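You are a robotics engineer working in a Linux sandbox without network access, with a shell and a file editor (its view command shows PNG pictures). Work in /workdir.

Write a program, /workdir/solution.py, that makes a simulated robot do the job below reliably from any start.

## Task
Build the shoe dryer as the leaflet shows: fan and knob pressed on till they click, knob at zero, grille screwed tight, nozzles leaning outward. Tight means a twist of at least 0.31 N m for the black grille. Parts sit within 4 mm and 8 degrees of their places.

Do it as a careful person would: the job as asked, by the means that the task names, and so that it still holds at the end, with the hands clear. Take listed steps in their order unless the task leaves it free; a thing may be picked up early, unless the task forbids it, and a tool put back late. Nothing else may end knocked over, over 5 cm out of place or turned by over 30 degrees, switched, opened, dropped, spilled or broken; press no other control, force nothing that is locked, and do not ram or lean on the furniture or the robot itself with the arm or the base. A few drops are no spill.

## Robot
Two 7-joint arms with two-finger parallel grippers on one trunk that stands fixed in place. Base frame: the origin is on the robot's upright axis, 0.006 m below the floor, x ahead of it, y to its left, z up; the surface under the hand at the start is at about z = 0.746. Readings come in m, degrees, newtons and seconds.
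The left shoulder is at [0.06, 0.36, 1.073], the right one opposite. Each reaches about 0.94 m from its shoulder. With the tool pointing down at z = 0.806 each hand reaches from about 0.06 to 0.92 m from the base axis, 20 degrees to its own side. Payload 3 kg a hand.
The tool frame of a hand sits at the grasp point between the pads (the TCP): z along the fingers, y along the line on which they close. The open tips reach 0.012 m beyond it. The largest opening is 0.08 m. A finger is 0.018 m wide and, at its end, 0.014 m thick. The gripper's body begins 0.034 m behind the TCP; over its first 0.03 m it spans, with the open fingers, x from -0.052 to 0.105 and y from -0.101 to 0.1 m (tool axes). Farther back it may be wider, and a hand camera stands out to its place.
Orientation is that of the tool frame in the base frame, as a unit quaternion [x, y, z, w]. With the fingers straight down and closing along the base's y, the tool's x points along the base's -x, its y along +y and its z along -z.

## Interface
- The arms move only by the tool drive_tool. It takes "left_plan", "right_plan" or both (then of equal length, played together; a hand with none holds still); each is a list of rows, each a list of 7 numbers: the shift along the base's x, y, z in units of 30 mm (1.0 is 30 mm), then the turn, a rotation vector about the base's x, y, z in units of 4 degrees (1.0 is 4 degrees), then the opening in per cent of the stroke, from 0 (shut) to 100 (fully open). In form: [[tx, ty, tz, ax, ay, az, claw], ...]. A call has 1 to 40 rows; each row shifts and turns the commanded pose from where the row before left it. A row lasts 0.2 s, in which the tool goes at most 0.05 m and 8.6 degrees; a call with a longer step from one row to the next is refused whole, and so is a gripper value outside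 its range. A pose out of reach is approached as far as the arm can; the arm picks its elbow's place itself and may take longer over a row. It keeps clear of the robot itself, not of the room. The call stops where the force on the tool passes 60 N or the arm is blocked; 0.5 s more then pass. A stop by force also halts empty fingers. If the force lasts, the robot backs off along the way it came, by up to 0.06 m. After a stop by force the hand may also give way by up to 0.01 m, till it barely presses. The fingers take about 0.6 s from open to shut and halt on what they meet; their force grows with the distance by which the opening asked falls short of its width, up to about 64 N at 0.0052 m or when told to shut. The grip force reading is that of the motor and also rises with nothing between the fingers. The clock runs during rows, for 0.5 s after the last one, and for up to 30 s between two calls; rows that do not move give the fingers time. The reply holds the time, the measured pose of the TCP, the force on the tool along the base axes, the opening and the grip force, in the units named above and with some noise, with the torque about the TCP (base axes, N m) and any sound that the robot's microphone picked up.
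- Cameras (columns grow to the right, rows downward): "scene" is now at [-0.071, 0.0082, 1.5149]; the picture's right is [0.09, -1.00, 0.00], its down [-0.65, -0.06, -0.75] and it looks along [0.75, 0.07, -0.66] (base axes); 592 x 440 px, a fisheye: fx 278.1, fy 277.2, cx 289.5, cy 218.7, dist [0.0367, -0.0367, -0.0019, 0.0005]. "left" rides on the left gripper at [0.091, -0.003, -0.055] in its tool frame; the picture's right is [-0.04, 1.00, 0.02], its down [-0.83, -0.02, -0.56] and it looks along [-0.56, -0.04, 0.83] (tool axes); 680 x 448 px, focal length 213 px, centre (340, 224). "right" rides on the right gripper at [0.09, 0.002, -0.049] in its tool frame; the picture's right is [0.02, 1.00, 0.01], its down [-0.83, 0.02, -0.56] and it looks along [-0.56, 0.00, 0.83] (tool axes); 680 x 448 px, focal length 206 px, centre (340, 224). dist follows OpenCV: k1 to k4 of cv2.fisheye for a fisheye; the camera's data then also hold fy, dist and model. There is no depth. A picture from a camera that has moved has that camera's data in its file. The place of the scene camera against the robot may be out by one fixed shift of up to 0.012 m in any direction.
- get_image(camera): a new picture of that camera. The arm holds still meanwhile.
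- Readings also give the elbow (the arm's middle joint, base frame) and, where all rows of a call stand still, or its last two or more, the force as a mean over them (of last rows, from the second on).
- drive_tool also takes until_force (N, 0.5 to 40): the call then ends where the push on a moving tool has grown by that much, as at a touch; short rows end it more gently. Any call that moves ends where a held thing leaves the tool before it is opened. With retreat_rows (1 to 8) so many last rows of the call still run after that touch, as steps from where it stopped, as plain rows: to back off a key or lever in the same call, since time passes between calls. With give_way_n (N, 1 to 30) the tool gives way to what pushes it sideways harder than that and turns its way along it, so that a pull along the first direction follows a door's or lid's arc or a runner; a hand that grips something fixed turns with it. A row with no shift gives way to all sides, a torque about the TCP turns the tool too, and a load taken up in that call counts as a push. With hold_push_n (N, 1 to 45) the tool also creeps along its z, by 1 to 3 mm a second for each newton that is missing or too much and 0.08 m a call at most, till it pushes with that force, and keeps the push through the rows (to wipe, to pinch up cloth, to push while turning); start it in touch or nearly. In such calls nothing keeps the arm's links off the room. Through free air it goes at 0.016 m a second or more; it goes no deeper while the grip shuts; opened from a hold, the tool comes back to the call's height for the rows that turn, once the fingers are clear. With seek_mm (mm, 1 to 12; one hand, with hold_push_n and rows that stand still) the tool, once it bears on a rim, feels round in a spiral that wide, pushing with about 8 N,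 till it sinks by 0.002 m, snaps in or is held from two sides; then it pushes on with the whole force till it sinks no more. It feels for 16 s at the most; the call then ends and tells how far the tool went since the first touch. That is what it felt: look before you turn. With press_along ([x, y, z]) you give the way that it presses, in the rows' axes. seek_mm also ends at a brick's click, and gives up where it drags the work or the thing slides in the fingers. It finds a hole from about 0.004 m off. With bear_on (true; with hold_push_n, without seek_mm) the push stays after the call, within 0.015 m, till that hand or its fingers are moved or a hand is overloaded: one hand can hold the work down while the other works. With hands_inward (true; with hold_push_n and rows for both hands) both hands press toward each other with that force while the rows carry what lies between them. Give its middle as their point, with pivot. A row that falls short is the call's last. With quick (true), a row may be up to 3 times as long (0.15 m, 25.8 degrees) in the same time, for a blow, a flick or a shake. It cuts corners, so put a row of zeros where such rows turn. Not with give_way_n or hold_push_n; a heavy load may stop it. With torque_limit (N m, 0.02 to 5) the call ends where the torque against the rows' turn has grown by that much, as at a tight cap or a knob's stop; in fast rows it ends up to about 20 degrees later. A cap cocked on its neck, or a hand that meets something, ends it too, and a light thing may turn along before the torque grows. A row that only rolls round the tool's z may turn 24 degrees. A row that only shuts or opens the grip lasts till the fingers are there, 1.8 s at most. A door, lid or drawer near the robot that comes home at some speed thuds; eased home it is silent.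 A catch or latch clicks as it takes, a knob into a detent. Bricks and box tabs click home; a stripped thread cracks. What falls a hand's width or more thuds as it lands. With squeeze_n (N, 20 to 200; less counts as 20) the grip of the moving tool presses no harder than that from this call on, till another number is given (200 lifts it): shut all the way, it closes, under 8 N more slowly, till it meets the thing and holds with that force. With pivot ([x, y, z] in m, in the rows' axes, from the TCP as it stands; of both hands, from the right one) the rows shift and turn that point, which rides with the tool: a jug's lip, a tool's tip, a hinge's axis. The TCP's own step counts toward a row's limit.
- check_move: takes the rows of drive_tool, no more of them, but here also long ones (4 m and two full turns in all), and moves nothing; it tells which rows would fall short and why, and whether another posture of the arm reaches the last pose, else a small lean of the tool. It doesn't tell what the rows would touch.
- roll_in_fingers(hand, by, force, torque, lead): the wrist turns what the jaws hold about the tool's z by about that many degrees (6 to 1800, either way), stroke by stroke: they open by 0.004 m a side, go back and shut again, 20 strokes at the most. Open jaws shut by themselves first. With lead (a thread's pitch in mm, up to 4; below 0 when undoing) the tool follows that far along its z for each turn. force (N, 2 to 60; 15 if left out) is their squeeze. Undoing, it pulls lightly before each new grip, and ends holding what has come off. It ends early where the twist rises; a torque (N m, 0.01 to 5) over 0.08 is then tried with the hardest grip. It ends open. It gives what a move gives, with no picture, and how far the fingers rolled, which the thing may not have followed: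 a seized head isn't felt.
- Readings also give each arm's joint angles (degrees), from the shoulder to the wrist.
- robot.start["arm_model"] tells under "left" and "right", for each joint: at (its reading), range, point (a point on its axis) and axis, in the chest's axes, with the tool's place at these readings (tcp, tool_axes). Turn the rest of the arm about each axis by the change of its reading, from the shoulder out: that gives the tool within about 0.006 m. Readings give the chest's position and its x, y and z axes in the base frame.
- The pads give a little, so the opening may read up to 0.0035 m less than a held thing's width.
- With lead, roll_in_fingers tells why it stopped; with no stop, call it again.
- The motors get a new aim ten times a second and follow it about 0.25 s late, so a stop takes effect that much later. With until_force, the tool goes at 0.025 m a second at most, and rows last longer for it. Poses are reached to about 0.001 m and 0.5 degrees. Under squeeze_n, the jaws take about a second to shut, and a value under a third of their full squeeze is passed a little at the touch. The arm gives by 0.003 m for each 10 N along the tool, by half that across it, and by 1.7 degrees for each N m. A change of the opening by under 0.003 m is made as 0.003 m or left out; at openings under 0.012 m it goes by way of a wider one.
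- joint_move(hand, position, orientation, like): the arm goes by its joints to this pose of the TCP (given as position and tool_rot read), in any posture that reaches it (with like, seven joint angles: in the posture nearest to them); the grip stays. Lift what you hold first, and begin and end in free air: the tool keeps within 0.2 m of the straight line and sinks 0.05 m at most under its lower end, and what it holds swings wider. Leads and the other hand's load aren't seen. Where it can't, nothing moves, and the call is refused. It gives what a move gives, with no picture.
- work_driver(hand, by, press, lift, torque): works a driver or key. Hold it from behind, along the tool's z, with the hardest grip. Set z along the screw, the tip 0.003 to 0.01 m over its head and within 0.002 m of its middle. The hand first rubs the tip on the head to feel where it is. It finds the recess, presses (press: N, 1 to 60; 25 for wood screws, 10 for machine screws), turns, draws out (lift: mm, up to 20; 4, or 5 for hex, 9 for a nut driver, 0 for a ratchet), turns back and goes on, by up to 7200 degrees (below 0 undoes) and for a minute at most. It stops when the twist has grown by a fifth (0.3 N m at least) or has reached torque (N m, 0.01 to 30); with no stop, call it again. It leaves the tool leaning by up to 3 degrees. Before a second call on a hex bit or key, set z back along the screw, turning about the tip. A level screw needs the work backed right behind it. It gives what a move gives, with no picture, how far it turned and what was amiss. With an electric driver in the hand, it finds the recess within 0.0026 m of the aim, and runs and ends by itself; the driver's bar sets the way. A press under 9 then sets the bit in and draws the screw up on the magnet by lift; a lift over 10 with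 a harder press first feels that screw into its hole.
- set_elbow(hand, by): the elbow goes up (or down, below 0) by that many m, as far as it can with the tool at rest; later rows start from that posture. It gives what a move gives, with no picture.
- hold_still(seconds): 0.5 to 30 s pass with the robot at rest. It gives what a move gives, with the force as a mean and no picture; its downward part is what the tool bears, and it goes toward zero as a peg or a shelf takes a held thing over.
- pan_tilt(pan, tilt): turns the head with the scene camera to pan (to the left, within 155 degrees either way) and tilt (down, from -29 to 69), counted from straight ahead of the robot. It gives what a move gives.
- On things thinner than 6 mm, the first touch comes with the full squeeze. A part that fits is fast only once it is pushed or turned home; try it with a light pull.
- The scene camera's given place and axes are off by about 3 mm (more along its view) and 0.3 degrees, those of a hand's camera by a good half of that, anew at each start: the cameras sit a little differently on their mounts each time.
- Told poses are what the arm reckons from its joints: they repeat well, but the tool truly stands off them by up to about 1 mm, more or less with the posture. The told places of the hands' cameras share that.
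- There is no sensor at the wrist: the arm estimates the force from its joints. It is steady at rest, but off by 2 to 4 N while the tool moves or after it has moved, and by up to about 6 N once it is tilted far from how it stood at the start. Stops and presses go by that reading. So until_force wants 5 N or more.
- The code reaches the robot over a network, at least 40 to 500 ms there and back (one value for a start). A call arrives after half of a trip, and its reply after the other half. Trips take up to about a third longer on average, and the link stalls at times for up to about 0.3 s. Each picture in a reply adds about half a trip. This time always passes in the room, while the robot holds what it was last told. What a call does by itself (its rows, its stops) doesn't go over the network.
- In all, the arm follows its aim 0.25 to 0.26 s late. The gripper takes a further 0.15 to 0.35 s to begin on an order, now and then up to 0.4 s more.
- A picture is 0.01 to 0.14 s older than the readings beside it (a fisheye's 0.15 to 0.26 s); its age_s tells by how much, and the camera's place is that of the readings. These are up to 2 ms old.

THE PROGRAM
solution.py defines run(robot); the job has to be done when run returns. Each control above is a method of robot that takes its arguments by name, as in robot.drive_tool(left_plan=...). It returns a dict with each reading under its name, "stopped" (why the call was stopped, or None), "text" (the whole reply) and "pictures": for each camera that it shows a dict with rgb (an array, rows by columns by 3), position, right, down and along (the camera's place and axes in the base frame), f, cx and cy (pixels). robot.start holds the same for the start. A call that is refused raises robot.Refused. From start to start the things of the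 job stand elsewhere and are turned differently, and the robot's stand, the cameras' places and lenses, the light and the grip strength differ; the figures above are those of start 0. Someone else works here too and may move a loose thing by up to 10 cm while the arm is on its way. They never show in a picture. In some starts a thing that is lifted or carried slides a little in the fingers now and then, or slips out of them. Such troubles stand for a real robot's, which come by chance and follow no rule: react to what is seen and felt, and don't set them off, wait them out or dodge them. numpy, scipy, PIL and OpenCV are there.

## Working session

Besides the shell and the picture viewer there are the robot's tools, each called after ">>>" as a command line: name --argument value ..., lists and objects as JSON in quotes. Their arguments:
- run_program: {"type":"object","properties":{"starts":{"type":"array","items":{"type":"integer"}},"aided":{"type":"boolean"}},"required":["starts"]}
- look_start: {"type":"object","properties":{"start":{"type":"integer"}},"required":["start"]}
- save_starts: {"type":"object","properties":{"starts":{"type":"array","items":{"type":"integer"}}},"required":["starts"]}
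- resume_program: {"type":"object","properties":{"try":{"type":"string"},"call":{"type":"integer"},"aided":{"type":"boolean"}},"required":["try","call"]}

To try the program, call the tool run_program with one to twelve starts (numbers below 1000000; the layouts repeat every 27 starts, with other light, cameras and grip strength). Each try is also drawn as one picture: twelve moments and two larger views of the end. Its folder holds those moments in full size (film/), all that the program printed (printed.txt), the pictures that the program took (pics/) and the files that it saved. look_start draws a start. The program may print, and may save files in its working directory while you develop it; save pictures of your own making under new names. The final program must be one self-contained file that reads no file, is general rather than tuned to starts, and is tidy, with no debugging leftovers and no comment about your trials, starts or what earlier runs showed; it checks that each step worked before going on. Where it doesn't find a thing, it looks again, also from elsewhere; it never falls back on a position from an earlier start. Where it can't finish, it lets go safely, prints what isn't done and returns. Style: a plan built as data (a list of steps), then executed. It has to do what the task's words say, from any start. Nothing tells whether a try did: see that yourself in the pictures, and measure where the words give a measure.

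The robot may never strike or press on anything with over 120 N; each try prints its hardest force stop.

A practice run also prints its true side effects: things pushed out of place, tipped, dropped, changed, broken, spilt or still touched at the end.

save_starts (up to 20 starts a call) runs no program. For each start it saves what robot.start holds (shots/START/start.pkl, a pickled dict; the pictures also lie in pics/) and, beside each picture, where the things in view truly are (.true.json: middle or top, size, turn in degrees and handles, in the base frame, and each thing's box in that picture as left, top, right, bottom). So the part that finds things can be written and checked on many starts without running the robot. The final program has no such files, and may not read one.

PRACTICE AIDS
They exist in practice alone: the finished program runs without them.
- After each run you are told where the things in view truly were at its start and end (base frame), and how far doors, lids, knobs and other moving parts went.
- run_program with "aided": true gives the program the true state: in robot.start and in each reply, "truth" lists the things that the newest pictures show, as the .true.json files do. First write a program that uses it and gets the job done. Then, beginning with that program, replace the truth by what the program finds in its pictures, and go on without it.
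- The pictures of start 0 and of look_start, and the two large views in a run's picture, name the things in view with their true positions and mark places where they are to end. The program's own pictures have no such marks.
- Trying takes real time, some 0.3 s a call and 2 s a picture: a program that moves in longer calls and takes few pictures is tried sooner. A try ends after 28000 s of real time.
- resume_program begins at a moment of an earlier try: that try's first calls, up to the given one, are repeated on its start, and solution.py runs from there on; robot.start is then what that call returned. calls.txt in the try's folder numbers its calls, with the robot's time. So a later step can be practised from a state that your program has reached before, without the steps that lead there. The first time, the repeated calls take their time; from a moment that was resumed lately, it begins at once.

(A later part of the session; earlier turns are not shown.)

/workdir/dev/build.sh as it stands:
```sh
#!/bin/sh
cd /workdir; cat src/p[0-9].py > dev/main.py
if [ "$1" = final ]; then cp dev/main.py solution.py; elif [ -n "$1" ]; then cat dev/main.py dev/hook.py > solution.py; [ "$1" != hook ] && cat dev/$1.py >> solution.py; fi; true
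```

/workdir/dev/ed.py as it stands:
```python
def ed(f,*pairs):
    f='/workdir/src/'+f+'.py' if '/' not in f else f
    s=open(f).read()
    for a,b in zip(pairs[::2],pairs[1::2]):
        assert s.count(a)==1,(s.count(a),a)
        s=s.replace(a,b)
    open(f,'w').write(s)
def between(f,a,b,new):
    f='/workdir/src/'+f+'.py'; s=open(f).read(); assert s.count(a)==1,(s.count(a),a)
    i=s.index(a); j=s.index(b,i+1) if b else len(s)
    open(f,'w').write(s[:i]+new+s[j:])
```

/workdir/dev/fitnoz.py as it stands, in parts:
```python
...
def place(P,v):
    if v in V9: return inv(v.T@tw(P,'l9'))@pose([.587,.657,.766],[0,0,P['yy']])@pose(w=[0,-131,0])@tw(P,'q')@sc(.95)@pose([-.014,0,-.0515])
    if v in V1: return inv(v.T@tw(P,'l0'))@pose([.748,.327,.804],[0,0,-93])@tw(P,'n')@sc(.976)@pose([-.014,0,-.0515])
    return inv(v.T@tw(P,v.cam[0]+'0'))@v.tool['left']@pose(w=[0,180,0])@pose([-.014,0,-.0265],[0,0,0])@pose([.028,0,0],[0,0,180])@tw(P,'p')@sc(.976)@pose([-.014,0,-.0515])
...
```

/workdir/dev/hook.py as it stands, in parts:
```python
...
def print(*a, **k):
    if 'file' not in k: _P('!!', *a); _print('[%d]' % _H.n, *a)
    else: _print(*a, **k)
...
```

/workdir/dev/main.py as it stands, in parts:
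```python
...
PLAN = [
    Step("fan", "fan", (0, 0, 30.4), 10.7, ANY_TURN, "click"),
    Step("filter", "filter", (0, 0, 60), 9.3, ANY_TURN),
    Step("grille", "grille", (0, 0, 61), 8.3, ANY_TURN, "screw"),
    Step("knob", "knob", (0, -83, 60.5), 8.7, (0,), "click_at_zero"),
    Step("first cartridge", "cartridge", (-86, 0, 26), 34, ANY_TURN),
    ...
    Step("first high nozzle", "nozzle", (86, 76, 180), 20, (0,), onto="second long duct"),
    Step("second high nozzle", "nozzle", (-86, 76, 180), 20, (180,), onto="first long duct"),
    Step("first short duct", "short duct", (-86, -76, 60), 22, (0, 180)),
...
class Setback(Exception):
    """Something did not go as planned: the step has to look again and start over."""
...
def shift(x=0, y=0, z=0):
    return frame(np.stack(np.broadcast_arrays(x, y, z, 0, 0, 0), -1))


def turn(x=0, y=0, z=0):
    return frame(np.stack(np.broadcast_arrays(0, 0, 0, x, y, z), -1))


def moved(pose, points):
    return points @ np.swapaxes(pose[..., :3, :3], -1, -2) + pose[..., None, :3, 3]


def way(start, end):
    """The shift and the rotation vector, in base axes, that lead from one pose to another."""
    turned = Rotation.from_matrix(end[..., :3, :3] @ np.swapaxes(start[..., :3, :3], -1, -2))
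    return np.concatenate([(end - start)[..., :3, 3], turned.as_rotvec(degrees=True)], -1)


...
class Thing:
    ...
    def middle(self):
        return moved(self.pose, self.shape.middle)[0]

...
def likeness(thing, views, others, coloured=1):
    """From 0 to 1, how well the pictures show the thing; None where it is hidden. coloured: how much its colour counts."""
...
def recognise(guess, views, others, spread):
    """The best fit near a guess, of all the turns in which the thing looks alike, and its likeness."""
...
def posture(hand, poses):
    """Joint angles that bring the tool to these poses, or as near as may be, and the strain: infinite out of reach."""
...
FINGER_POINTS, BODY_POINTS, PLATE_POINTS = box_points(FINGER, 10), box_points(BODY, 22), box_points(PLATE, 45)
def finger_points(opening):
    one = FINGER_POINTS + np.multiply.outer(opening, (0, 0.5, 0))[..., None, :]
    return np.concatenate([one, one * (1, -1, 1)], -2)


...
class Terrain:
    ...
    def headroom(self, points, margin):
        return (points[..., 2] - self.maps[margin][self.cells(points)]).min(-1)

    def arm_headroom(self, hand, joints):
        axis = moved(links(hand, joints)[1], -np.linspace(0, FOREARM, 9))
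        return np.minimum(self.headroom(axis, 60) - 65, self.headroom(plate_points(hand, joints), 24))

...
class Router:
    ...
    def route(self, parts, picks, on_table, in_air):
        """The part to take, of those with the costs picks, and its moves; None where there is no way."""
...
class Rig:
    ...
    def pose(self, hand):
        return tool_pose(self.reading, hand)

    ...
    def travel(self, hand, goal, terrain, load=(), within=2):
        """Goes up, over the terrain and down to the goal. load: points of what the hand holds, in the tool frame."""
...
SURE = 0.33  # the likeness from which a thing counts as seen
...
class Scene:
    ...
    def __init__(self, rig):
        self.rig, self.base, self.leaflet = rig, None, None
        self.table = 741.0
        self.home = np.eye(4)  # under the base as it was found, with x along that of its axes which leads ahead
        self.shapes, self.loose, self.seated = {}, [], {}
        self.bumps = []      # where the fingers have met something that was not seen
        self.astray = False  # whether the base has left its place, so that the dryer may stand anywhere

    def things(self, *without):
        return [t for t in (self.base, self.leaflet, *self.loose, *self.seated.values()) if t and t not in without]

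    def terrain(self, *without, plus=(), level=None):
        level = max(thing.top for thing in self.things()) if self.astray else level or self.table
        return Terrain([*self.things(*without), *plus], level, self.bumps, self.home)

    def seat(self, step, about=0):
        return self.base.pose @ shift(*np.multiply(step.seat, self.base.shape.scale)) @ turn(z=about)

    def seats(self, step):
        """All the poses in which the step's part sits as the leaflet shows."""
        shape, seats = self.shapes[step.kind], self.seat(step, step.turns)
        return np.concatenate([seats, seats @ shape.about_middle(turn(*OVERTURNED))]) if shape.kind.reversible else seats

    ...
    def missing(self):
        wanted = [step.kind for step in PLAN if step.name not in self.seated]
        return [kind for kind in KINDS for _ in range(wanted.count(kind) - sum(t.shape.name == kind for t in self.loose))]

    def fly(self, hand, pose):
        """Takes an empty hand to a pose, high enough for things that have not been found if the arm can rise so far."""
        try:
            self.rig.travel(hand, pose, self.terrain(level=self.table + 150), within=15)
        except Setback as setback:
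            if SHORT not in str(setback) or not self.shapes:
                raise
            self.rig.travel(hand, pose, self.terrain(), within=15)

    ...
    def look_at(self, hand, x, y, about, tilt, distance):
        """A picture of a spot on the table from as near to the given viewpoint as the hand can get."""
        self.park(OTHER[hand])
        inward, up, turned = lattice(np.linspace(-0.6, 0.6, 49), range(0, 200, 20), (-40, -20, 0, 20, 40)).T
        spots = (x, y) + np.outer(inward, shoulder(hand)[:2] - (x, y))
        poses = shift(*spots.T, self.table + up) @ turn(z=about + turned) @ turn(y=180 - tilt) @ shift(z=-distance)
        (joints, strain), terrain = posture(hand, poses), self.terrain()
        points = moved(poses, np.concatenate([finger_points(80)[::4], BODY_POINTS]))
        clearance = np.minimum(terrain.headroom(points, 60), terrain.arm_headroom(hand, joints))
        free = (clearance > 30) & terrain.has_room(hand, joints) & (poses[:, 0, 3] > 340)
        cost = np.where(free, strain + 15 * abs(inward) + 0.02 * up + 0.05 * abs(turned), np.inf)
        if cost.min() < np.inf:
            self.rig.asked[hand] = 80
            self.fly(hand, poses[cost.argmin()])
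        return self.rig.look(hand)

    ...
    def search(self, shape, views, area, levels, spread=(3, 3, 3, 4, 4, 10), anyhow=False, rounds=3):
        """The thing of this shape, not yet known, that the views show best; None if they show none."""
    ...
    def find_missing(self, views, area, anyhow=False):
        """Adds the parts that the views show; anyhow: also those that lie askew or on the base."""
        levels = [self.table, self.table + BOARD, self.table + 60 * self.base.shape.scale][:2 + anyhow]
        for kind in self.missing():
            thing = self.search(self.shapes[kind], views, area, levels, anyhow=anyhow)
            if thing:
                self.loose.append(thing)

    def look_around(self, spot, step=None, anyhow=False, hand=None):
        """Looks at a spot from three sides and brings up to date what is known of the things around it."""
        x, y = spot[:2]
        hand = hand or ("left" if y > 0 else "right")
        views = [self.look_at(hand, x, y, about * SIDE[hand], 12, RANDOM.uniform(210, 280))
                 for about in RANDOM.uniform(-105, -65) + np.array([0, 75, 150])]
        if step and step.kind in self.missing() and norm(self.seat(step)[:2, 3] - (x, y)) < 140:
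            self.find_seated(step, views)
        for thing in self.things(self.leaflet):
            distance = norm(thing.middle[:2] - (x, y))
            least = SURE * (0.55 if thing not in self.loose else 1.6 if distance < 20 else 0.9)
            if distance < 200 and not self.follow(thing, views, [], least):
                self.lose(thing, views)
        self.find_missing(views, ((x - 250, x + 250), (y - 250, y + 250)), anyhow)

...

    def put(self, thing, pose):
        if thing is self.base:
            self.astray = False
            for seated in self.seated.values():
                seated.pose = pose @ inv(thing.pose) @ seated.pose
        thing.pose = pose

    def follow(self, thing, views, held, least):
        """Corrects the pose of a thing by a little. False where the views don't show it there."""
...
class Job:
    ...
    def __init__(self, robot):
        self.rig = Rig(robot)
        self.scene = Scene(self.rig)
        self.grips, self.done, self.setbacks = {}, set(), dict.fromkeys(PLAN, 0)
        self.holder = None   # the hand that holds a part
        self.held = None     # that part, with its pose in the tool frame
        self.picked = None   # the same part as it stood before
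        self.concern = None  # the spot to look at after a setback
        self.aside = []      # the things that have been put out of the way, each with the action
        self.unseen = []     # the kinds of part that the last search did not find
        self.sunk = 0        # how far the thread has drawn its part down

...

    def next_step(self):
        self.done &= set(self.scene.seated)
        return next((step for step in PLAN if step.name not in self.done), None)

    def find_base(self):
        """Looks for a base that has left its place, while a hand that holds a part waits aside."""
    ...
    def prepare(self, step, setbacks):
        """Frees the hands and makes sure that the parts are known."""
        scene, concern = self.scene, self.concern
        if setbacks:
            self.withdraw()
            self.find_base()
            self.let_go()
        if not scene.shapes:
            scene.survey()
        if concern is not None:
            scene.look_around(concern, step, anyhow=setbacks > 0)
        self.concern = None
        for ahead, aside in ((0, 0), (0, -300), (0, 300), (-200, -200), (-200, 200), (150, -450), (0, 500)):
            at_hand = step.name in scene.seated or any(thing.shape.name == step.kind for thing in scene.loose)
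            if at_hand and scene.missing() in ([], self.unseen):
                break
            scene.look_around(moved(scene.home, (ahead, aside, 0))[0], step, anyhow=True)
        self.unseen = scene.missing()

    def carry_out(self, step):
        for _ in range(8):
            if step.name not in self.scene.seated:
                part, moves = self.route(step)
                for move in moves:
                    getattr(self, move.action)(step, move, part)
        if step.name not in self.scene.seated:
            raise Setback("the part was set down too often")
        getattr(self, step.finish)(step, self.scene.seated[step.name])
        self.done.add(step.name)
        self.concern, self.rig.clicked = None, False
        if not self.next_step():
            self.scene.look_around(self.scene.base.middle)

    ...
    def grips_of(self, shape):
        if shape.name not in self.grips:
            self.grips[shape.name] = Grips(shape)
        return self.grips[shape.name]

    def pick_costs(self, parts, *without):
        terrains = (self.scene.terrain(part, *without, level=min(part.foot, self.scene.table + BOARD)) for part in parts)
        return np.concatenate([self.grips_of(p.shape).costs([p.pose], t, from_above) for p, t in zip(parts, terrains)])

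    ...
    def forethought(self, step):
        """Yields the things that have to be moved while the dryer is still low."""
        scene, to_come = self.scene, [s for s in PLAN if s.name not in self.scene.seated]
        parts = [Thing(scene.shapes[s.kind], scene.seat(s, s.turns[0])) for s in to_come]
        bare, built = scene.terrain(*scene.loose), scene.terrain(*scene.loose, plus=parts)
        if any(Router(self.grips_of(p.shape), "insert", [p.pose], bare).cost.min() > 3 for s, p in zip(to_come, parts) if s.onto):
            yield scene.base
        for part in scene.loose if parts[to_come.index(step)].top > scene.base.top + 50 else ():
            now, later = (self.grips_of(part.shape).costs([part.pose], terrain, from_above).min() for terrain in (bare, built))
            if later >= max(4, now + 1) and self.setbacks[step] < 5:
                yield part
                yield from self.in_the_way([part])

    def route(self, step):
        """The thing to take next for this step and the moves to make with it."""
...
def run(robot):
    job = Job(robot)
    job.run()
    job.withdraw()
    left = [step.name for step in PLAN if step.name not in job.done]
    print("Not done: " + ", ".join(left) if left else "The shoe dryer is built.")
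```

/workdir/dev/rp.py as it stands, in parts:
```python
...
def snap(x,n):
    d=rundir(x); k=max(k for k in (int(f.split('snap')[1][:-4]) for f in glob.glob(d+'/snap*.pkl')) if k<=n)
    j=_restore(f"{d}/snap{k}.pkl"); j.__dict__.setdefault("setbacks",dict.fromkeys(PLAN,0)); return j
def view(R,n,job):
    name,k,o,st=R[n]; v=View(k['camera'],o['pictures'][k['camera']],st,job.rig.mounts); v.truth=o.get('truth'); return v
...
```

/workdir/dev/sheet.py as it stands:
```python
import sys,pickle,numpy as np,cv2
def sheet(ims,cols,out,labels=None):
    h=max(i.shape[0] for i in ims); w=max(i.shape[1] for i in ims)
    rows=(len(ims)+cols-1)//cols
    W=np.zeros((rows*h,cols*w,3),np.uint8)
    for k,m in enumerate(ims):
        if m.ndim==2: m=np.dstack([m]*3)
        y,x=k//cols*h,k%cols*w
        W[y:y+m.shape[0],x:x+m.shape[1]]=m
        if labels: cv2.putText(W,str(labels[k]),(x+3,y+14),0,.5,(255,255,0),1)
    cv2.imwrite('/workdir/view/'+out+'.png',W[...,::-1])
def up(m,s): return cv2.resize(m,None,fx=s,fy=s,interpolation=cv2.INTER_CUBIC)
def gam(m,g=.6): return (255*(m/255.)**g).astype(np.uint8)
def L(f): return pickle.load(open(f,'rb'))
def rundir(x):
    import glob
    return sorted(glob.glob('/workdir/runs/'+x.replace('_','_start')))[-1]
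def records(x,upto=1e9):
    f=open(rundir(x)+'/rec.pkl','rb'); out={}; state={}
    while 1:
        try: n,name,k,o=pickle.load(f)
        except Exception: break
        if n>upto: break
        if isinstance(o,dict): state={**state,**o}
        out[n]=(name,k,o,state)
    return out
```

View /workdir/runs/090_start260/film.png

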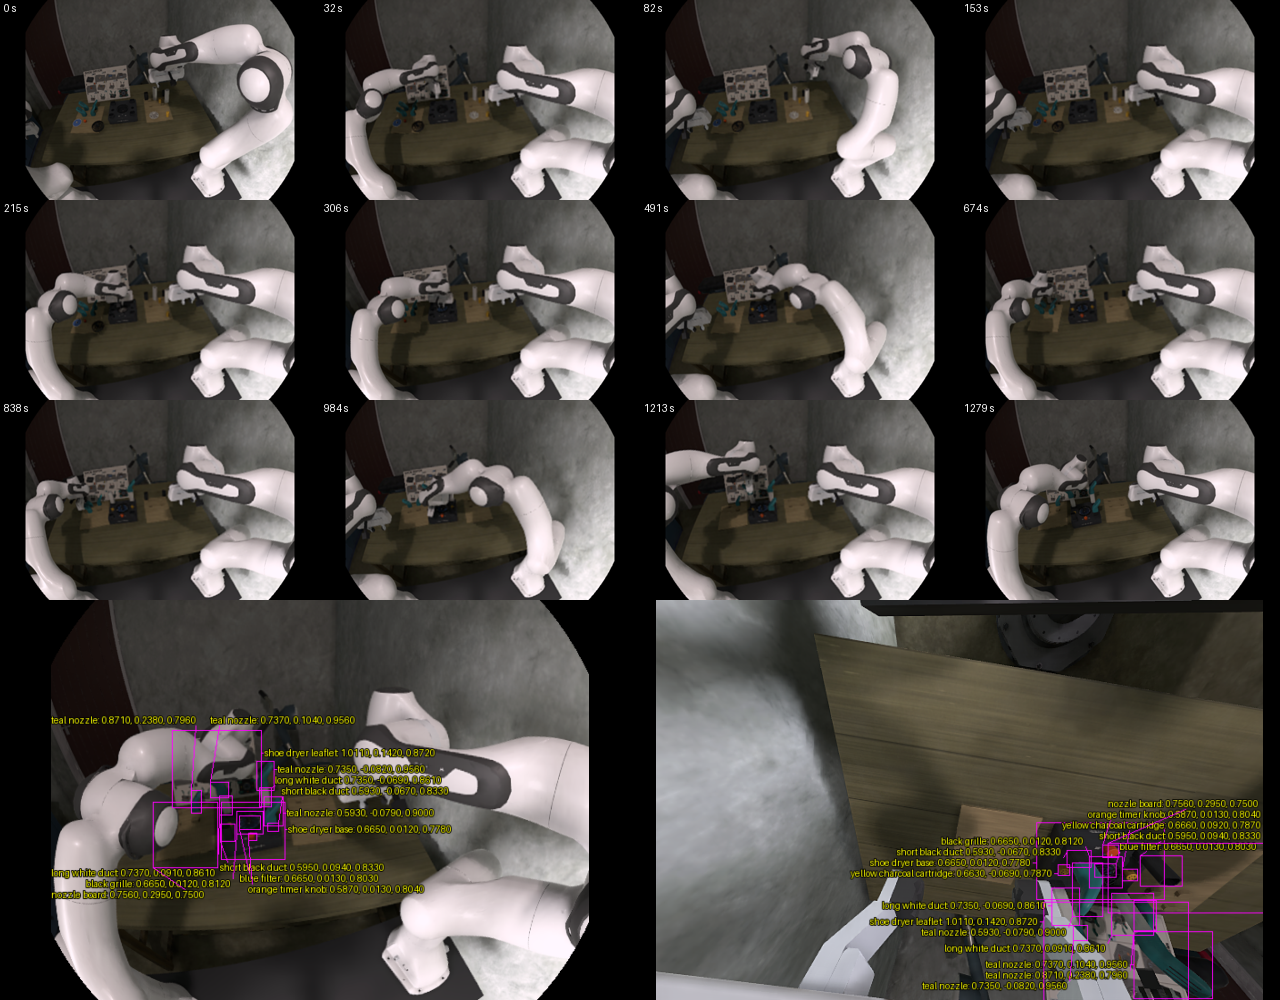

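```bash
cd /workdir/dev; cat > t260.py <<'E'
from rp import *
j=snap('085_260',790); s=j.scene
s.put(s.base, shift(665,12,s.base.pose[2,3])@turn(z=-90.8))
print(s.seated['second high nozzle'].middle)
T=np.eye(4); T[:3,:3]=Rotation.from_quat([-0.268, 0.915, 0.146, 0.265]).as_matrix(); T[:3,3]=(785.6,75.9,996.2)
ter=s.terrain()
for m in (2,6,12,24,60): print(m,ter.headroom(moved(T,BODY_POINTS),m),ter.headroom(moved(T,finger_points(31.6)),m),ter.headroom(moved(T,finger_points(80.)),m))
n=s.loose[0]; print(np.degrees(np.arctan2(n.pose[1,0],n.pose[0,0])))
p0=n.pose.copy()
for dy in (-20,-10,0,10,20):
    n.pose=p0@turn(z=dy); n.pose=shift(871-n.middle[0],238-n.middle[1])@n.pose
    j.aside=[]
    part,moves=j.route(PLAN[-1]); g=j.grips_of(part.shape); m=moves[0]
    tool=m.place@g.poses[m.grip]
    print(dy,part.shape.name,[(m.action,m.hand,m.grip) for m in moves],tool[:3,3],tool[:3,2],g.openings[m.grip],posture(m.hand,tool), s.terrain(part).arm_headroom(m.hand,posture(m.hand,tool)[0]), j.pick_costs([part])[0].min(1), j.pick_costs([part])[0][0,m.grip])
E
python t260.py
```

```text
[738.29 104.03 956.2 ]
2 39.80687878721869 24.744619630960756 -7.971899056851385
6 35.33532117003119 20.046560548929506 -12.715002084195135
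12 25.75588470514799 4.212130962727201 -15.583227181851385
24 18.38778167780424 -9.852322162272799 -16.8737297209002
60 10.235239960010517 -20.904457611464295 -17.877855306824017
80.24358490364932
-20 nozzle [('pick', 'left', np.int64(670)), ('insert', 'left', 670)] [870.5  257.38 825.43] [ 0.1  -0.68 -0.73] 27.312906256985464 (array([  0.79,  73.01,  43.24, -47.83,  66.09,  43.56]), array(0.79)) 185.80309601450926 [2.06  inf] 2.569325307991051
-10 nozzle [('pick', 'left', np.int64(671)), ('insert', 'left', 671)] [867.66 256.94 825.6 ] [ 0.13 -0.64 -0.76] 27.312906256985464 (array([ -0.18,  68.36,  51.28, -47.27,  60.48,  37.34]), array(0.37)) 189.80644455889922 [2.03  inf] 2.1476216400695223
0 nozzle [('pick', 'left', np.int64(672)), ('insert', 'left', 672)] [864.96 256.08 825.74] [ 0.16 -0.61 -0.78] 27.312906256985464 (array([ -0.99,  65.55,  56.17, -46.52,  56.47,  29.9 ]), array(0.24)) 192.1910800411854 [ 2. inf] 2.013694969472758
10 nozzle [('pick', 'left', np.int64(674)), ('insert', 'left', 674)] [862.97 254.86 825.89] [ 0.09 -0.59 -0.8 ] 27.312906256985464 (array([ -0.76,  68.5 ,  49.88, -41.69,  62.2 ,  17.66]), array(0.36)) 197.34412177445836 [1.96  inf] 2.1382465401360373
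20 nozzle [('pick', 'left', np.int64(56)), ('insert', 'left', 56)] [869.01 249.3  819.22] [ 0.04 -0.26 -0.96] 51.97926978680261 (array([ -4.79,  74.54,  36.69, -16.27,  65.73,  81.27]), array(1.25)) 210.78825742460867 [0.62  inf] 1.7553323493663844
```

```bash
cd /workdir; grep -n "^def \|^class " src/p2.py; sed -n '/^def fit(/,/^def calibrate/p' src/p2.py; sed -n '/^def recognise/,/^def [a-z_]*(/p' src/p2.py; grep -h "ROUTE.*draw" runs/085*/log.txt; for s in 260 268 295; do tail -32 runs/085_start$s/log.txt | grep -E "img|follow" | cut -c1-150; done
```

```text
8:def tool_pose(reading, hand):
13:def gripper_faces(opening):
20:def ramp(value, start, end):
24:def closed(image, size):
28:class View:
109:class Outline:
173:def outlines(thing, views, others, reach):
178:def best_guess(lines, motions, spread):
189:def least_squares(lines, motions, change, spread, prior, blurs):
198:def fit(thing, views, others, spread, anchor=None, search=True):
218:def likeness(thing, views, others, coloured=1):
231:def marking(thing, views, others):
248:def ground_stays(part, before, after):
268:def twins(thing, turns):
272:def as_marked(thing, views, others, bias):
279:def calibrate(base, views, others):
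300:def measured_anew(base, views):
307:def sightings(shape, views, known, area, levels, tumbled=False):
353:def slant(thing):
361:def propped(thing):
366:def levelled(thing):
372:def leaning(pose, lean):
378:def recognise(guess, views, others, spread):
def fit(thing, views, others, spread, anchor=None, search=True):
    """The thing with its edges laid on the pictures'. spread: how far it may be off, in the frame anchor."""
    anchor = shift(*thing.middle) if anchor is None else anchor
    spread, total = np.maximum(spread, 1e-3), np.zeros(6)
    fitted = Thing(thing.shape, thing.pose)
    for wide in (search, False):
        reach = 2.5 * (spread[:3].max() + np.radians(spread[3:].max()) * thing.shape.radius / 2)
        lines = outlines(fitted, views, others, reach if wide else 1)
        if not lines:
            break
        motions = [line.motion(anchor) for line in lines]
        change = best_guess(lines, motions, spread) if wide else np.zeros(6)
        motions = [np.hstack([motion, line.swelling(fitted.middle)]) for line, motion in zip(lines, motions)]
        change = least_squares(lines, motions, np.append(change, 0), np.append(0.7 * spread, 0.3 / thing.shape.radius),
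                               np.append(-total, 0), (1.2, 1, 0.8, 0.6, 0.5, 0.5))[:6]
        fitted.pose = anchor @ frame(change) @ inv(anchor) @ fitted.pose
        total += change
    return fitted


def likeness(thing, views, others, coloured=1):
    """From 0 to 1, how well the pictures show the thing; None where it is hidden. coloured: how much its colour counts."""
    lines = outlines(thing, views, others, 0)
    if sum(len(line.points) for line in lines) <= 0.3 * sum(len(line.points) for line in outlines(thing, views, [], 0)):
        return None
    edges = np.concatenate([(line.strength * np.exp(-line.offset ** 2 / max(1, line.zoom))).max(1) for line in lines])
    colour = [[0.5]]
    for view in (line.view for line in lines if coloured):
        points = moved(view.inward @ thing.pose, thing.shape.skin[:400])
        colour.append(view.sample(view.colours[thing.shape.kind.colour], points[view.visible(points, [thing, *others])]))
    return edges.mean() * (1 - coloured * ramp(np.concatenate(colour).mean(), 0.5, 0.05))


def marking(thing, views, others):
    """How clearly the light and the dark marks of the thing are where they belong; 0 where they are hidden."""
    total, marks = 0, np.array(thing.shape.kind.marks) * thing.shape.scale
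    for view in views:
        pose = view.inward @ thing.pose
        points = moved(pose, marks)
        seen = view.visible(points.reshape(-1, 3), [thing, *others]).reshape(marks.shape[:3])
        shown = seen.mean(2).min(1) > 0.5
        if shown.any():
            shade = np.log(view.sample(view.light[..., 1], points[shown]) + 0.002)
            light, dark = np.average(shade, 2, seen[shown]).T
            spot = points[seen].mean(0)
            squarely = max(0, abs(pose[:3, 2] @ spot) / norm(spot) - 0.2)
            total += ((light - dark).max() - 0.12) * squarely * min(1, (250 / spot[2]) ** 2)
    return total


def ground_stays(part, before, after):
    """How much better the wood grain around a lifted part fits a ground at rest than one that has risen and tipped with it."""
    around = lattice(range(-60, 61), range(-60, 61), 0)
    ground = around + (*part.pose[:2, 3], part.foot)
    old, new = (moved(view.inward, ground) for view in (before, after))
    bare = cv2.erode(np.uint8(~before.covered([part])), np.ones((13, 13))) > 0
    telling = (before.shows(old) & before.shows(new) & before.sample(bare, old) & before.sample(bare, new)
               & (norm(before.pixel(old) - before.pixel(new), axis=1) > 3))
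    if telling.sum() < 500:
        return 0
    grain = before.sample(before.grain, old[telling])

    def match(rise, slope):
        risen = ground[telling] + np.outer(1 + around[telling] @ slope, (0, 0, rise))
        return np.corrcoef(grain, after.sample(after.grain, moved(after.inward, risen)))[0, 1]

    slopes = [np.zeros(3), *circle(1 / 250, 0, 8), *circle(1 / 130, 0, 12)]
    return match(0, slopes[0]) + 0.06 - max(match(rise, slope) for rise in range(11, 18, 2) for slope in slopes)


def twins(thing, turns):
    return [thing] + [Thing(thing.shape, thing.pose @ thing.shape.about_middle(turn(*vector))) for vector in turns]


def as_marked(thing, views, others, bias):
    """The thing, turned so that its marks are where the pictures show them."""
    turns = thing.shape.kind.told_apart
    thing = max(twins(thing, turns), key=lambda twin: marking(twin, views, others) + bias(twin)) if turns else thing
    return fit(thing, views, others, (0.3, 0.3, 0.3, 0, 0, 6), thing.pose) if thing.shape.name == "knob" else thing


def calibrate(base, views, others):
def recognise(guess, views, others, spread):
    """The best fit near a guess, of all the turns in which the thing looks alike, and its likeness."""
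    shape = guess.shape
    views = sorted((v for v in views if v.shows(moved(v.inward, guess.middle))[0]),
                   key=lambda v: norm(v.told[:3, 3] - guess.middle))[:5]
    others = [t for t in others if norm(t.middle - guess.middle) < t.shape.radius + shape.radius + 120]

    def best_of(things):
        return max(((likeness(thing, views, others) or 0, thing) for thing in things), key=lambda pair: pair[0])

    first = fit(guess, views, others, spread)
    thing = best_of([first] + [fit(twin, views, others, spread) for twin in twins(first, shape.kind.alike)])[1]
    thing = as_marked(thing, views, others, lambda twin: 0.2 * twin.pose[2, 2])
    score, thing = best_of([thing, fit(thing, views, others, np.divide(spread, 2))])
    flat_score, flat = best_of([fit(levelled(thing), views, others, (1, 1, 1, 0, 0, 3), search=False)])
    tipped = norm(way(thing.pose, flat.pose)[3:5]) > 3.5 and score > flat_score + 0.04
    return (0.85 * score, thing) if tipped else (max(score, flat_score), flat)
      follow base 0.63 [-0.1  0.1 -0.1 -0.   0.   0. ]  
      follow nozzle 0.53 [-0.  -0.   0.4  0.  -0.1 -0.1]  
  835 img left look_around/look_at/look
  837 img left look_around/look_at/look
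  840 img left look_around/look_at/look
      follow base 0.56 [ 0.1 -0.1  0.7 -0.  -0.  -0. ]  
      follow fan None [0. 0. 0. 0. 0. 0.]  
      follow filter 0.58 [-0.  -0.1 -0.1  0.2  0.1 -0. ]  
      follow grille 0.53 [ 0.2 -0.1  0.1 -0.  -0.6 -0.1]  
      follow knob 0.82 [ 0.   0.   0.1 -0.  -0.   0.1]  
      follow cartridge 0.87 [-0.  -0.1  0.6  0.  -0.1 -0. ]  
      follow cartridge 0.85 [ 0.1  0.   0.  -0.   0.1 -0. ]  
      follow long duct 0.47 [-0.1 -0.4 -0.   0.1 -0.2 -0.1]  
      follow long duct 0.66 [-0.1  0.1 -0.   0.  -0.1 -0.3]  
      follow nozzle 0.56 [ 0.2  0.2  0.2  0.1 -0.6  1.3]  
      follow nozzle 0.57 [-0.4 -0.6 -0.6  0.  -0.1 -0. ]  
      follow short duct None [0. 0. 0. 0. 0. 0.]  
      follow short duct None [0. 0. 0. 0. 0. 0.]  
      follow nozzle 0.73 [-0.   0.1 -0.5  0.2 -0.3 -0.3]  
      follow nozzle 0.64 [ 0.1 -0.6 -1.3 -0.8 -0.2 -0.1]  
      follow base 0.69 [-0.7 -0.2  0.  -0.   0.   0. ]  
      follow nozzle 0.53 [-0.   0.   0.2 -0.8 -0.1 -0.1]  
  771 img left look_around/look_at/look
  773 img left look_around/look_at/look
  776 img left look_around/look_at/look
      follow base 0.61 [ 0.1 -0.4 -0.2 -0.  -0.  -0.1]  
      follow fan None [0. 0. 0. 0. 0. 0.]  
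      follow filter 0.82 [-0.1 -0.  -0.3  0.   0.  -0.1]  
      follow grille 0.56 [-0.7  0.  -0.9  0.1 -0.3  1. ]  
      follow knob 0.86 [-0.2 -0.  -0.1  0.  -0.1 -0. ]  
      follow cartridge 0.92 [ 0.   0.2 -0.3 -0.4  0.1  0. ]  
      follow cartridge 0.93 [-0.  -0.  -0.   0.  -0.1  0. ]  
      follow long duct 0.68 [ 0.1  0.2 -0.  -0.5  0.2 -1. ]  
      follow long duct 0.78 [-0.  -0.1 -0.   0.1  0.  -0.5]  
      follow nozzle 0.62 [ 0.   0.3  0.4  0.7 -0.1  0.8]  
      follow nozzle 0.59 [ 0.3  0.4  0.2 -0.1 -0.1 -0.7]  
      follow short duct None [0. 0. 0. 0. 0. 0.]  
      follow short duct None [0. 0. 0. 0. 0. 0.]  
      follow nozzle 0.67 [-0.2  0.1  0.3  0.8 -0.1 -0.1]  
      follow nozzle 0.6 [-0.1 -0.7 -1.9  0.2 -0.2 -0.1]  
      follow base 0.65 [ 0.1 -0.2  0.  -0.  -0.   0.1]  
      follow nozzle 0.44 [-0.3 -0.   0.1 -0.6 -0.3  1.1]  
  749 img left look_around/look_at/look
  752 img left look_around/look_at/look
  755 img left look_around/look_at/look
      follow base 0.67 [ 0.3  0.3 -0.  -0.   0.   0. ]  
      follow fan None [0. 0. 0. 0. 0. 0.]  
      follow filter 0.85 [ 0.1 -0.1  0.2 -0.   0.   0. ]  
      follow grille 0.51 [-0.1  0.  -0.9 -0.2  0.2  0.7]  
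      follow knob 0.81 [ 0.  -0.   0.3 -0.   0.  -0.1]  
      follow cartridge 0.89 [-0.1  0.1  0.5 -0.1 -0.1  0. ]  
      follow cartridge None [0. 0. 0. 0. 0. 0.]  
      follow long duct 0.64 [-0.  -0.3 -0.   0.4  0.1 -0. ]  
      follow long duct 0.63 [-0.1 -0.2 -0.   0.3  0.   0.1]  
      follow nozzle 0.59 [-0.1  0.1  0.3  0.7  0.3 -0.5]  
      follow nozzle 0.48 [ 0.4 -0.6  0.4 -0.8  0.4 -0.1]  
      follow short duct None [0. 0. 0. 0. 0. 0.]  
      follow short duct None [0. 0. 0. 0. 0. 0.]  
      follow nozzle 0.64 [ 0.1  0.2  0.4  0.4 -0.1  0. ]  
      follow nozzle 0.6 [-0.2 -0.3 -0.5 -0.2  0.1 -1.3]  
```

```bash
cd /workdir/dev; cat sheet.py | head -30; cat > tb.py <<'E'
from rp import *
import copy as cp
def setup(x,ns):
    R=records(x); j=snap(x,ns[0]); s=j.scene
    st=PLAN[-1]; s.loose=[]; s.seated[st.name]=Thing(s.shapes[st.kind],s.seat(st,st.turns[0]))
    return j,[view(R,n,j) for n in ns]
for x,ns in (('085_260',(835,837,840)),('085_268',(771,773,776))):
    j,views=setup(x,ns); s=j.scene
    base0=s.base.pose.copy(); seated0={k:(t,t.pose.copy()) for k,t in s.seated.items()}
    for dz,dx in ((0,0),(3,0),(-5,0),(8,0),(-8,0),(12,0),(-16,0),(0,12),(25,30)):
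        s.base.pose=base0.copy(); s.seated={k:t for k,(t,p) in seated0.items()}; s.loose=[]
        for t,p in seated0.values(): t.pose=p.copy()
        h=base0@shift(80,-70)
        s.put(s.base,shift(dx)@h@turn(z=dz)@inv(h)@base0)
        it=iter(views); s.look_at=lambda *a:next(it)
        t0=time.process_time(); s.look_around(s.base.middle)
        print(x,dz,dx,'base err',way(base0,s.base.pose),'lik %.2f'%likeness(s.base,views,s.things(s.base),0),'lost',[k for k in seated0 if k not in s.seated],'loose',[(t.shape.name,t.middle) for t in s.loose],'%.1fs'%(time.process_time()-t0),flush=True)
E
python tb.py
```

```text
import sys,pickle,numpy as np,cv2
def sheet(ims,cols,out,labels=None):
    h=max(i.shape[0] for i in ims); w=max(i.shape[1] for i in ims)
    rows=(len(ims)+cols-1)//cols
    W=np.zeros((rows*h,cols*w,3),np.uint8)
    for k,m in enumerate(ims):
        if m.ndim==2: m=np.dstack([m]*3)
        y,x=k//cols*h,k%cols*w
        W[y:y+m.shape[0],x:x+m.shape[1]]=m
        if labels: cv2.putText(W,str(labels[k]),(x+3,y+14),0,.5,(255,255,0),1)
    cv2.imwrite('/workdir/view/'+out+'.png',W[...,::-1])
def up(m,s): return cv2.resize(m,None,fx=s,fy=s,interpolation=cv2.INTER_CUBIC)
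def gam(m,g=.6): return (255*(m/255.)**g).astype(np.uint8)
def L(f): return pickle.load(open(f,'rb'))
def rundir(x):
    import glob
    return sorted(glob.glob('/workdir/runs/'+x.replace('_','_start')))[-1]
def records(x,upto=1e9):
    f=open(rundir(x)+'/rec.pkl','rb'); out={}; state={}
    while 1:
        try: n,name,k,o=pickle.load(f)
        except Exception: break
        if n>upto: break
        if isinstance(o,dict): state={**state,**o}
        out[n]=(name,k,o,state)
    return out
085_260 0 0 base err [-0.31  0.03  0.55 -0.   -0.   -0.04] lik 0.56 lost [] loose [] 1.2s
085_260 3 0 base err [-0.27  0.03  0.55 -0.    0.   -0.05] lik 0.56 lost [] loose [] 1.1s
085_260 -5 0 base err [-0.28  0.01  0.46 -0.   -0.   -0.04] lik 0.57 lost [] loose [] 1.1s
085_260 8 0 base err [-4.45  4.82  0.12  0.    0.    3.58] lik 0.23 lost [] loose [] 1.1s
085_260 -8 0 base err [-0.34  0.08  0.83  0.01  0.   -0.04] lik 0.56 lost [] loose [] 11.0s
085_260 12 0 base err [-0.34  0.08  0.84  0.01  0.   -0.04] lik 0.56 lost [] loose [] 11.3s
085_260 -16 0 base err [-0.34  0.07  0.83  0.01  0.   -0.04] lik 0.56 lost [] loose [] 7.9s
085_260 0 12 base err [ 0.93 -0.08  0.45  0.    0.   -0.12] lik 0.45 lost [] loose [] 1.2s
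085_260 25 30 base err [-0.33  0.08  0.83  0.01  0.   -0.04] lik 0.56 lost [] loose [] 11.1s
085_268 0 0 base err [ 0.2  -0.17 -0.16 -0.   -0.   -0.06] lik 0.62 lost [] loose [] 1.2s
085_268 3 0 base err [ 0.11 -0.18 -0.14 -0.    0.   -0.02] lik 0.62 lost [] loose [] 1.0s
085_268 -5 0 base err [ 0.26 -0.18 -0.16  0.01 -0.   -0.06] lik 0.62 lost [] loose [] 1.2s
085_268 8 0 base err [-6.55  4.71  0.09 -0.01  0.01  4.53] lik 0.24 lost ['first cartridge'] loose [] 1.6s
085_268 -8 0 base err [ 5.22 -4.12 -0.07  0.01 -0.   -3.44] lik 0.30 lost ['first cartridge', 'second high nozzle'] loose [] 3.8s
085_268 12 0 base err [ 0.16 -0.12 -0.17  0.04  0.06 -0.05] lik 0.62 lost [] loose [] 11.4s
085_268 -16 0 base err [ 0.15 -0.12 -0.15  0.04  0.06 -0.05] lik 0.62 lost [] loose [] 12.1s
085_268 0 12 base err [ 0.25 -0.17 -0.17 -0.   -0.   -0.06] lik 0.62 lost [] loose [] 1.2s
085_268 25 30 base err [-2.56  7.   -0.04 -0.03  0.02 26.98] lik 0.14 lost ['knob', 'first cartridge', 'second cartridge', 'first high nozzle', 'second high nozzle', 'first low nozzle', 'second low nozzle'] loose [] 17.4s
```

```bash
cd /workdir/dev; cat ed.py; cat r.py; cat rs.sh; cat peek.py; sed -n 80,140p hook.py
```

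```text
def ed(f,*pairs):
    f='/workdir/src/'+f+'.py' if '/' not in f else f
    s=open(f).read()
    for a,b in zip(pairs[::2],pairs[1::2]):
        assert s.count(a)==1,(s.count(a),a)
        s=s.replace(a,b)
    open(f,'w').write(s)
def between(f,a,b,new):
    f='/workdir/src/'+f+'.py'; s=open(f).read(); assert s.count(a)==1,(s.count(a),a)
    i=s.index(a); j=s.index(b,i+1) if b else len(s)
    open(f,'w').write(s[:i]+new+s[j:])
_H.resume='/workdir/runs/085_start295/snap182.pkl'
_pr = Job.prepare; _cnt = [0]
def _prep(self, step, setbacks):
    if not _cnt[0]:
        _H.n = 215
        self.rig.reading = dict(self.rig.robot.start); self.rig.aim = {h: self.rig.pose(h) for h in HANDS}; self.rig.asked = {h: 80 for h in HANDS}
        self.scene.loose = [t for t in self.scene.loose if t.shape.name != 'knob']; self.concern = np.array([570., 400, 800]); setbacks = self.setbacks[step] = 1
    _cnt[0] += 1
    if _cnt[0] > 5 or step.name != 'knob': raise SystemExit
    _pr(self, step, setbacks)
Job.prepare = _prep
#!/bin/bash
# rs.sh RUN_START CALL [max setbacks]
cat > /workdir/dev/r.py <<F
_H.resume='/workdir/runs/${1/_/_start}/snap$2.pkl'
_pr = Job.prepare; _cnt = [0]
def _prep(self, step, setbacks):
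    _cnt[0] += setbacks > 0
    if _cnt[0] > ${3:-0}: raise SystemExit
    _pr(self, step, setbacks)
Job.prepare = _prep
F
/workdir/dev/build.sh r
import numpy as np
def run(robot):
    print(robot.start['text'][:1500])
    for c in ('left','right','scene'):
        r=robot.get_image(camera=c)
        print(c,[(t['name'],t['centre'],t.get('tilt')) for t in r.get('truth') or []])
    if 'file' not in k: _P('!!', *a); _print('[%d]' % _H.n, *a)
    else: _print(*a, **k)
_run = run
def run(robot):
    if _H.resume:
        _H.n = int(_H.resume.split('snap')[1][:-4]); job = _restore(_H.resume); init = Job.__init__
        def again(self, r):
            init(self, r); fresh = self.__dict__.copy(); self.__dict__.update(job.__dict__)
            for part in ('rig', 'scene'):
                for key, v in fresh[part].__dict__.items(): getattr(self, part).__dict__.setdefault(key, v)
            self.rig.robot = r
        Job.__init__ = again
    _run(_Rec(robot))
    print('time', _H.t, 'cpu %.0f' % _tm.process_time())
_gs = ground_stays
def ground_stays(*a):
    _H.gs = _gs(*a); return _H.gs
_wrap(Job, 'lifts_alone', None, lambda s, r, c, hand, *a: _P('      LOAD %.1f stays %.2f' % (s.rig.idle[hand][2] - _H.w[2], _H.gs), s.held.shape.name, 'free' if r else 'STUCK', 'foot %.1f' % (s.picked.foot - s.scene.table), [(x['name'][:3], round(1000 * (x['foot_top_z'][1] - x['foot_top_z'][0]))) for x in _H.truth or [] if 'board' in x['name']]))
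_wrap(Rig, 'weigh', None, lambda s, r, *a: setattr(_H, 'w', r))
```

```bash
cd /workdir/dev; cat > e.py <<'E'
from ed import *
between('p4','        if step and step.kind in self.missing() and norm','    def put(self, thing, pose):','''        if norm(self.base.middle[:2] - (x, y)) < 200 and self.follow_base(views):
            for near in PLAN:
                distance = norm(self.seat(near)[:2, 3] - (x, y))
                if near.name in self.seated and distance < 200:
                    self.follow_seated(near, views)
                elif near in (step, *self.vanished) and near.kind in self.missing() and distance < 140:
                    self.find_seated(near, views)
        for thing in list(self.loose):
            distance = norm(thing.middle[:2] - (x, y))
            if distance < 200 and not self.follow(thing, views, [], SURE * (1.6 if distance < 20 else 0.9)):
                self.loose.remove(thing)
        self.find_missing(views, ((x - 250, x + 250), (y - 250, y + 250)), anyhow)

    def follow_base(self, views):
        """Finds the base where it was, or nearby if it has been turned or pushed. False where the views don't show it."""
        base, seated, before = self.base, self.seated, self.base.pose
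        if self.follow(base, views, [], 1.25 * SURE):
            return True

        def settled(pose):
            self.put(base, pose)
            for _ in range(3):
                self.follow(base, views, [], 0)
            return likeness(base, views, self.things(base), coloured=0) or 0, base.pose

        (x, y, z), self.base, self.seated = before[:3, 3], None, {}
        found = self.search(base.shape, views, ((x - 200, x + 200), (y - 200, y + 200)), [z], (8, 8, 1, 0, 0, 8))
        self.base, self.seated = base, seated
        score, pose = max(map(settled, [before, found.pose] if found else [before]), key=lambda pair: pair[0])
        seen = score > 0.7 * SURE
        self.put(base, pose if seen else before)
        self.astray = not seen
        return seen

    def follow_seated(self, step, views):
        """Forgets a part that is not seen in its seat, unless another one covers it."""
        covered = [s.onto for s in PLAN if s.name in self.seated] + ["fan", "filter", "grille"] * ("grille" in self.seated)
        if not self.follow(self.seated[step.name], views, [], 0.55 * SURE) and step.name not in covered:
            del self.seated[step.name]
            self.vanished.add(step)

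    def find_seated(self, step, views):
        """Takes the step's part as seated if the views show it in its seat."""
        guess = self.as_built(step)
        score, thing = recognise(guess, views, self.things(), (1, 1, 3, 1, 1, 5))
        if score > SURE and norm(thing.middle[:2] - guess.middle[:2]) < 4:
            self.seated[step.name] = thing

''')
ed('p4',
'''        self.bumps = []      # where the fingers have met something that was not seen
        self.astray = False  # whether''','''        self.bumps = []        # where the fingers have met something that was not seen
        self.vanished = set()  # the steps whose part has been missed in its seat, and may yet be there
        self.astray = False    # whether''',
'''    def seats(self, step):
''','''    def as_built(self, step):
        return Thing(self.shapes[step.kind], self.seat(step, step.turns[0]))

    def seats(self, step):
''',
'''        try:
            self.rig.travel(hand, pose, self.terrain(level=self.table + 150), within=15)
''','''        doubtful = list(map(self.as_built, self.vanished))
        try:
            self.rig.travel(hand, pose, self.terrain(plus=doubtful, level=self.table + 150), within=15)
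''',
'self.rig.travel(hand, pose, self.terrain(), within=15)','self.rig.travel(hand, pose, self.terrain(plus=doubtful), within=15)',
'posture(hand, poses), self.terrain()','posture(hand, poses), self.terrain(plus=map(self.as_built, self.vanished))',
'parts = [Thing(scene.shapes[s.kind], scene.seat(s, s.turns[0])) for s in to_come]','parts = list(map(scene.as_built, to_come))',
'''    def next_step(self):
        self.done &= set(self.scene.seated)
        return next((step for step in PLAN if step.name not in self.done), None)
''','''    def steps_left(self):
        return [step for step in PLAN if step.name not in self.done or step.name not in self.scene.seated]

    def next_step(self):
        return next(iter(self.steps_left()), None)
''',
'''    left = [step.name for step in PLAN if step.name not in job.done]
''','''    left = [step.name for step in job.steps_left()]
''',
'''        self.concern = None
        for ahead, aside in ((0, 0), (0, -300)''','''        self.concern = None
        self.find_base()
        for ahead, aside in ((0, 0), (0, -300)''',
'''            scene.look_around(moved(scene.home, (ahead, aside, 0))[0], step, anyhow=True)
''','''            scene.look_around(moved(scene.home, (ahead, aside, 0))[0], step, anyhow=True)
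            self.find_base()
''',
'''                part, moves = self.route(step)
                for move in moves:
                    getattr(self, move.action)(step, move, part)
''','''                self.done.discard(step.name)
                part, moves = self.route(step)
                for move in moves:
                    getattr(self, move.action)(step, move, part)
                if self.scene.astray or step is not self.next_step():
                    raise Setback("the dryer is not as it was")
''')
E
python e.py && ./build.sh hook && sed -i "s/j=snap(x,ns\[0\]); s=j.scene/j=snap(x,ns[0]); s=j.scene; s.vanished=set()/; s/'%.1fs'%/s.astray,'%.1fs'%/; s/((0,0),(3,0),(-5,0),(8,0),(-8,0),(12,0),(-16,0),(0,12),(25,30))/((0,0),(8,0),(-8,0),(12,0),(25,30),(0,90))/" tb.py && python tb.py
```

```text
085_260 0 0 base err [-0.31  0.03  0.55 -0.   -0.   -0.04] lik 0.56 lost [] loose [] False 1.2s
085_260 8 0 base err [-0.35  0.05  0.74 -0.    0.   -0.04] lik 0.56 lost [] loose [] False 11.7s
085_260 -8 0 base err [-0.33  0.05  0.69 -0.   -0.   -0.04] lik 0.56 lost [] loose [] False 10.4s
085_260 12 0 base err [-0.36  0.07  0.79  0.01 -0.   -0.04] lik 0.56 lost [] loose [] False 10.7s
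085_260 25 30 base err [-0.36  0.07  0.79  0.01 -0.   -0.04] lik 0.56 lost [] loose [] False 13.7s
085_260 0 90 base err [-0.36  0.07  0.79  0.01 -0.   -0.04] lik 0.56 lost [] loose [] False 10.6s
085_268 0 0 base err [ 0.2  -0.17 -0.16 -0.   -0.   -0.06] lik 0.62 lost [] loose [] False 1.1s
085_268 8 0 base err [ 0.19 -0.15 -0.32  0.04  0.06 -0.06] lik 0.62 lost [] loose [] False 11.4s
085_268 -8 0 base err [ 0.19 -0.15 -0.31  0.04  0.06 -0.06] lik 0.62 lost [] loose [] False 13.5s
085_268 12 0 base err [ 0.19 -0.15 -0.32  0.04  0.06 -0.06] lik 0.62 lost [] loose [] False 15.2s
085_268 25 30 base err [ 0.19 -0.15 -0.31  0.04  0.06 -0.06] lik 0.62 lost [] loose [] False 13.2s
085_268 0 90 base err [ 0.19 -0.15 -0.32  0.04  0.06 -0.06] lik 0.62 lost [] loose [] False 14.1s
```

```bash
cd /workdir/dev; cat > e.py <<'E'
from ed import *
ed('p4','''        score, pose = max(map(settled, [before, found.pose] if found else [before]), key=lambda pair: pair[0])
''','''        guesses = [before, *(found.pose @ turn(z=(0, 180)) if found else ())]
        score, pose = max((settled(pose) for pose in guesses if pose[:3, 0] @ before[:3, 0] > 0), key=lambda pair: pair[0])
''')
E
python e.py; grep -E "STEP|LOAD|!!|ROUTE" ../runs/085_start268/log.txt | cut -c1-170
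```

```text
== STEP fan 0 call 0 t 0 cpu 0
  ROUTE fan [622.4  16.7 752.7] pick left g8 lean0 insert left g8 lean0
      LOAD -0.8 stays 0.37 fan free foot 8.0 []
== STEP filter 0 call 89 t 140.7 cpu 42
  ROUTE filter [473.  607.7 747.1] pick left g8 lean10 insert left g8 lean10
      LOAD 0.3 stays 0.22 filter free foot 8.9 []
== STEP grille 0 call 114 t 167.2 cpu 44
  ROUTE grille [420.1 489.4 746.8] pick left g9 lean15 insert left g9 lean15
      LOAD 3.2 stays 0.32 grille free foot -0.8 []
== STEP knob 0 call 184 t 299.5 cpu 47
  ROUTE knob [578.9 623.1 746.1] pick left g560 lean30 insert left g560 lean30
      LOAD 0.9 stays 0.15 knob free foot 6.9 []
== STEP first cartridge 0 call 230 t 373.1 cpu 75
  ROUTE cartridge [612.4 -91.  761.7] pick left g202 lean0 insert left g202 lean0
      LOAD 1.9 stays 0.34 cartridge free foot 7.0 []
== STEP second cartridge 0 call 253 t 398.7 cpu 77
  ROUTE short duct [794.7 106.1 775.9] pick left g22 lean5 set_down left g22 lean5
      LOAD 0.8 stays 0.35 short duct free foot 7.2 []
!! second cartridge: the left hand has met something
== STEP second cartridge 1 call 276 t 444.3 cpu 95
  ROUTE cartridge [856.1  59.7 754.9] pick left g180 lean50 set_down left g180 lean50
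      LOAD 1.3 stays 0.25 cartridge free foot 0.4 []
  ROUTE cartridge [428.7 128.4 754.4] pick left g203 lean10 insert left g203 lean10
      LOAD 0.6 stays 0.48 cartridge free foot -0.3 []
== STEP first long duct 0 call 377 t 568.4 cpu 103
  ROUTE long duct [851.2 -49.8 805.5] pick left g702 lean40 insert left g702 lean40
      LOAD 0.8 stays 0.38 long duct free foot 7.9 []
== STEP second long duct 0 call 406 t 602.5 cpu 107
  ROUTE long duct [ 829.3 -186.   742.2] pick right g782 lean25 set_down right g782 lean65
      LOAD 0.5 stays 0.50 long duct free foot -1.5 []
  ROUTE long duct [428.9 127.9 797.2] pick left g101 lean5 insert left g101 lean5
      LOAD 2.2 stays 0.57 long duct free foot -0.3 []
== STEP first high nozzle 0 call 470 t 711.5 cpu 136
  ROUTE nozzle [643.5 650.8 788.3] pick left g85 lean0 insert left g85 lean0
      LOAD 6.9 stays -0.18 nozzle STUCK foot 8.1 []
      LOAD 0.7 stays 0.32 nozzle free foot 8.1 []
== STEP second high nozzle 0 call 512 t 813.7 cpu 138
  ROUTE nozzle [712.  676.6 788.6] pick left g53 lean0 insert left g53 lean0
      LOAD 5.2 stays -0.32 nozzle STUCK foot 8.7 []
      LOAD 4.3 stays -0.27 nozzle STUCK foot 8.7 []
      LOAD 0.3 stays 0.24 nozzle free foot 8.7 []
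== STEP first short duct 0 call 570 t 966.3 cpu 140
  ROUTE short duct [778.5  12.1 777.4] pick left g159 lean5 insert left g159 lean5
      LOAD 0.8 stays 0.41 short duct free foot 8.3 []
== STEP second short duct 0 call 596 t 997.0 cpu 142
  ROUTE short duct [332.7 241.5 768.2] pick right g158 lean0 insert right g158 lean0
      LOAD 0.8 stays 0.40 short duct free foot -0.6 []
== STEP first low nozzle 0 call 625 t 1031.4 cpu 143
  ROUTE nozzle [683.8 543.5 788.7] pick left g86 lean5 insert left g86 lean5
!! first low nozzle: the fingers did not close on the part
== STEP first low nozzle 1 call 645 t 1056.8 cpu 144
  ROUTE nozzle [680.4 565.9 788.6] pick left g86 lean5 insert left g86 lean5
      LOAD 7.1 stays -0.45 nozzle STUCK foot 8.2 []
      LOAD 1.1 stays 0.50 nozzle free foot 8.2 []
== STEP second low nozzle 0 call 709 t 1188.0 cpu 148
  ROUTE nozzle [748.4 592.  788.6] pick left g55 lean10 insert left g55 lean10
      LOAD 4.6 stays -0.27 nozzle STUCK foot 8.4 []
      LOAD 3.8 stays -0.25 nozzle STUCK foot 8.4 []
      LOAD 0.3 stays 0.41 nozzle free foot 8.4 []
!! The shoe dryer is built.
!! time 1364.2 cpu 152
```

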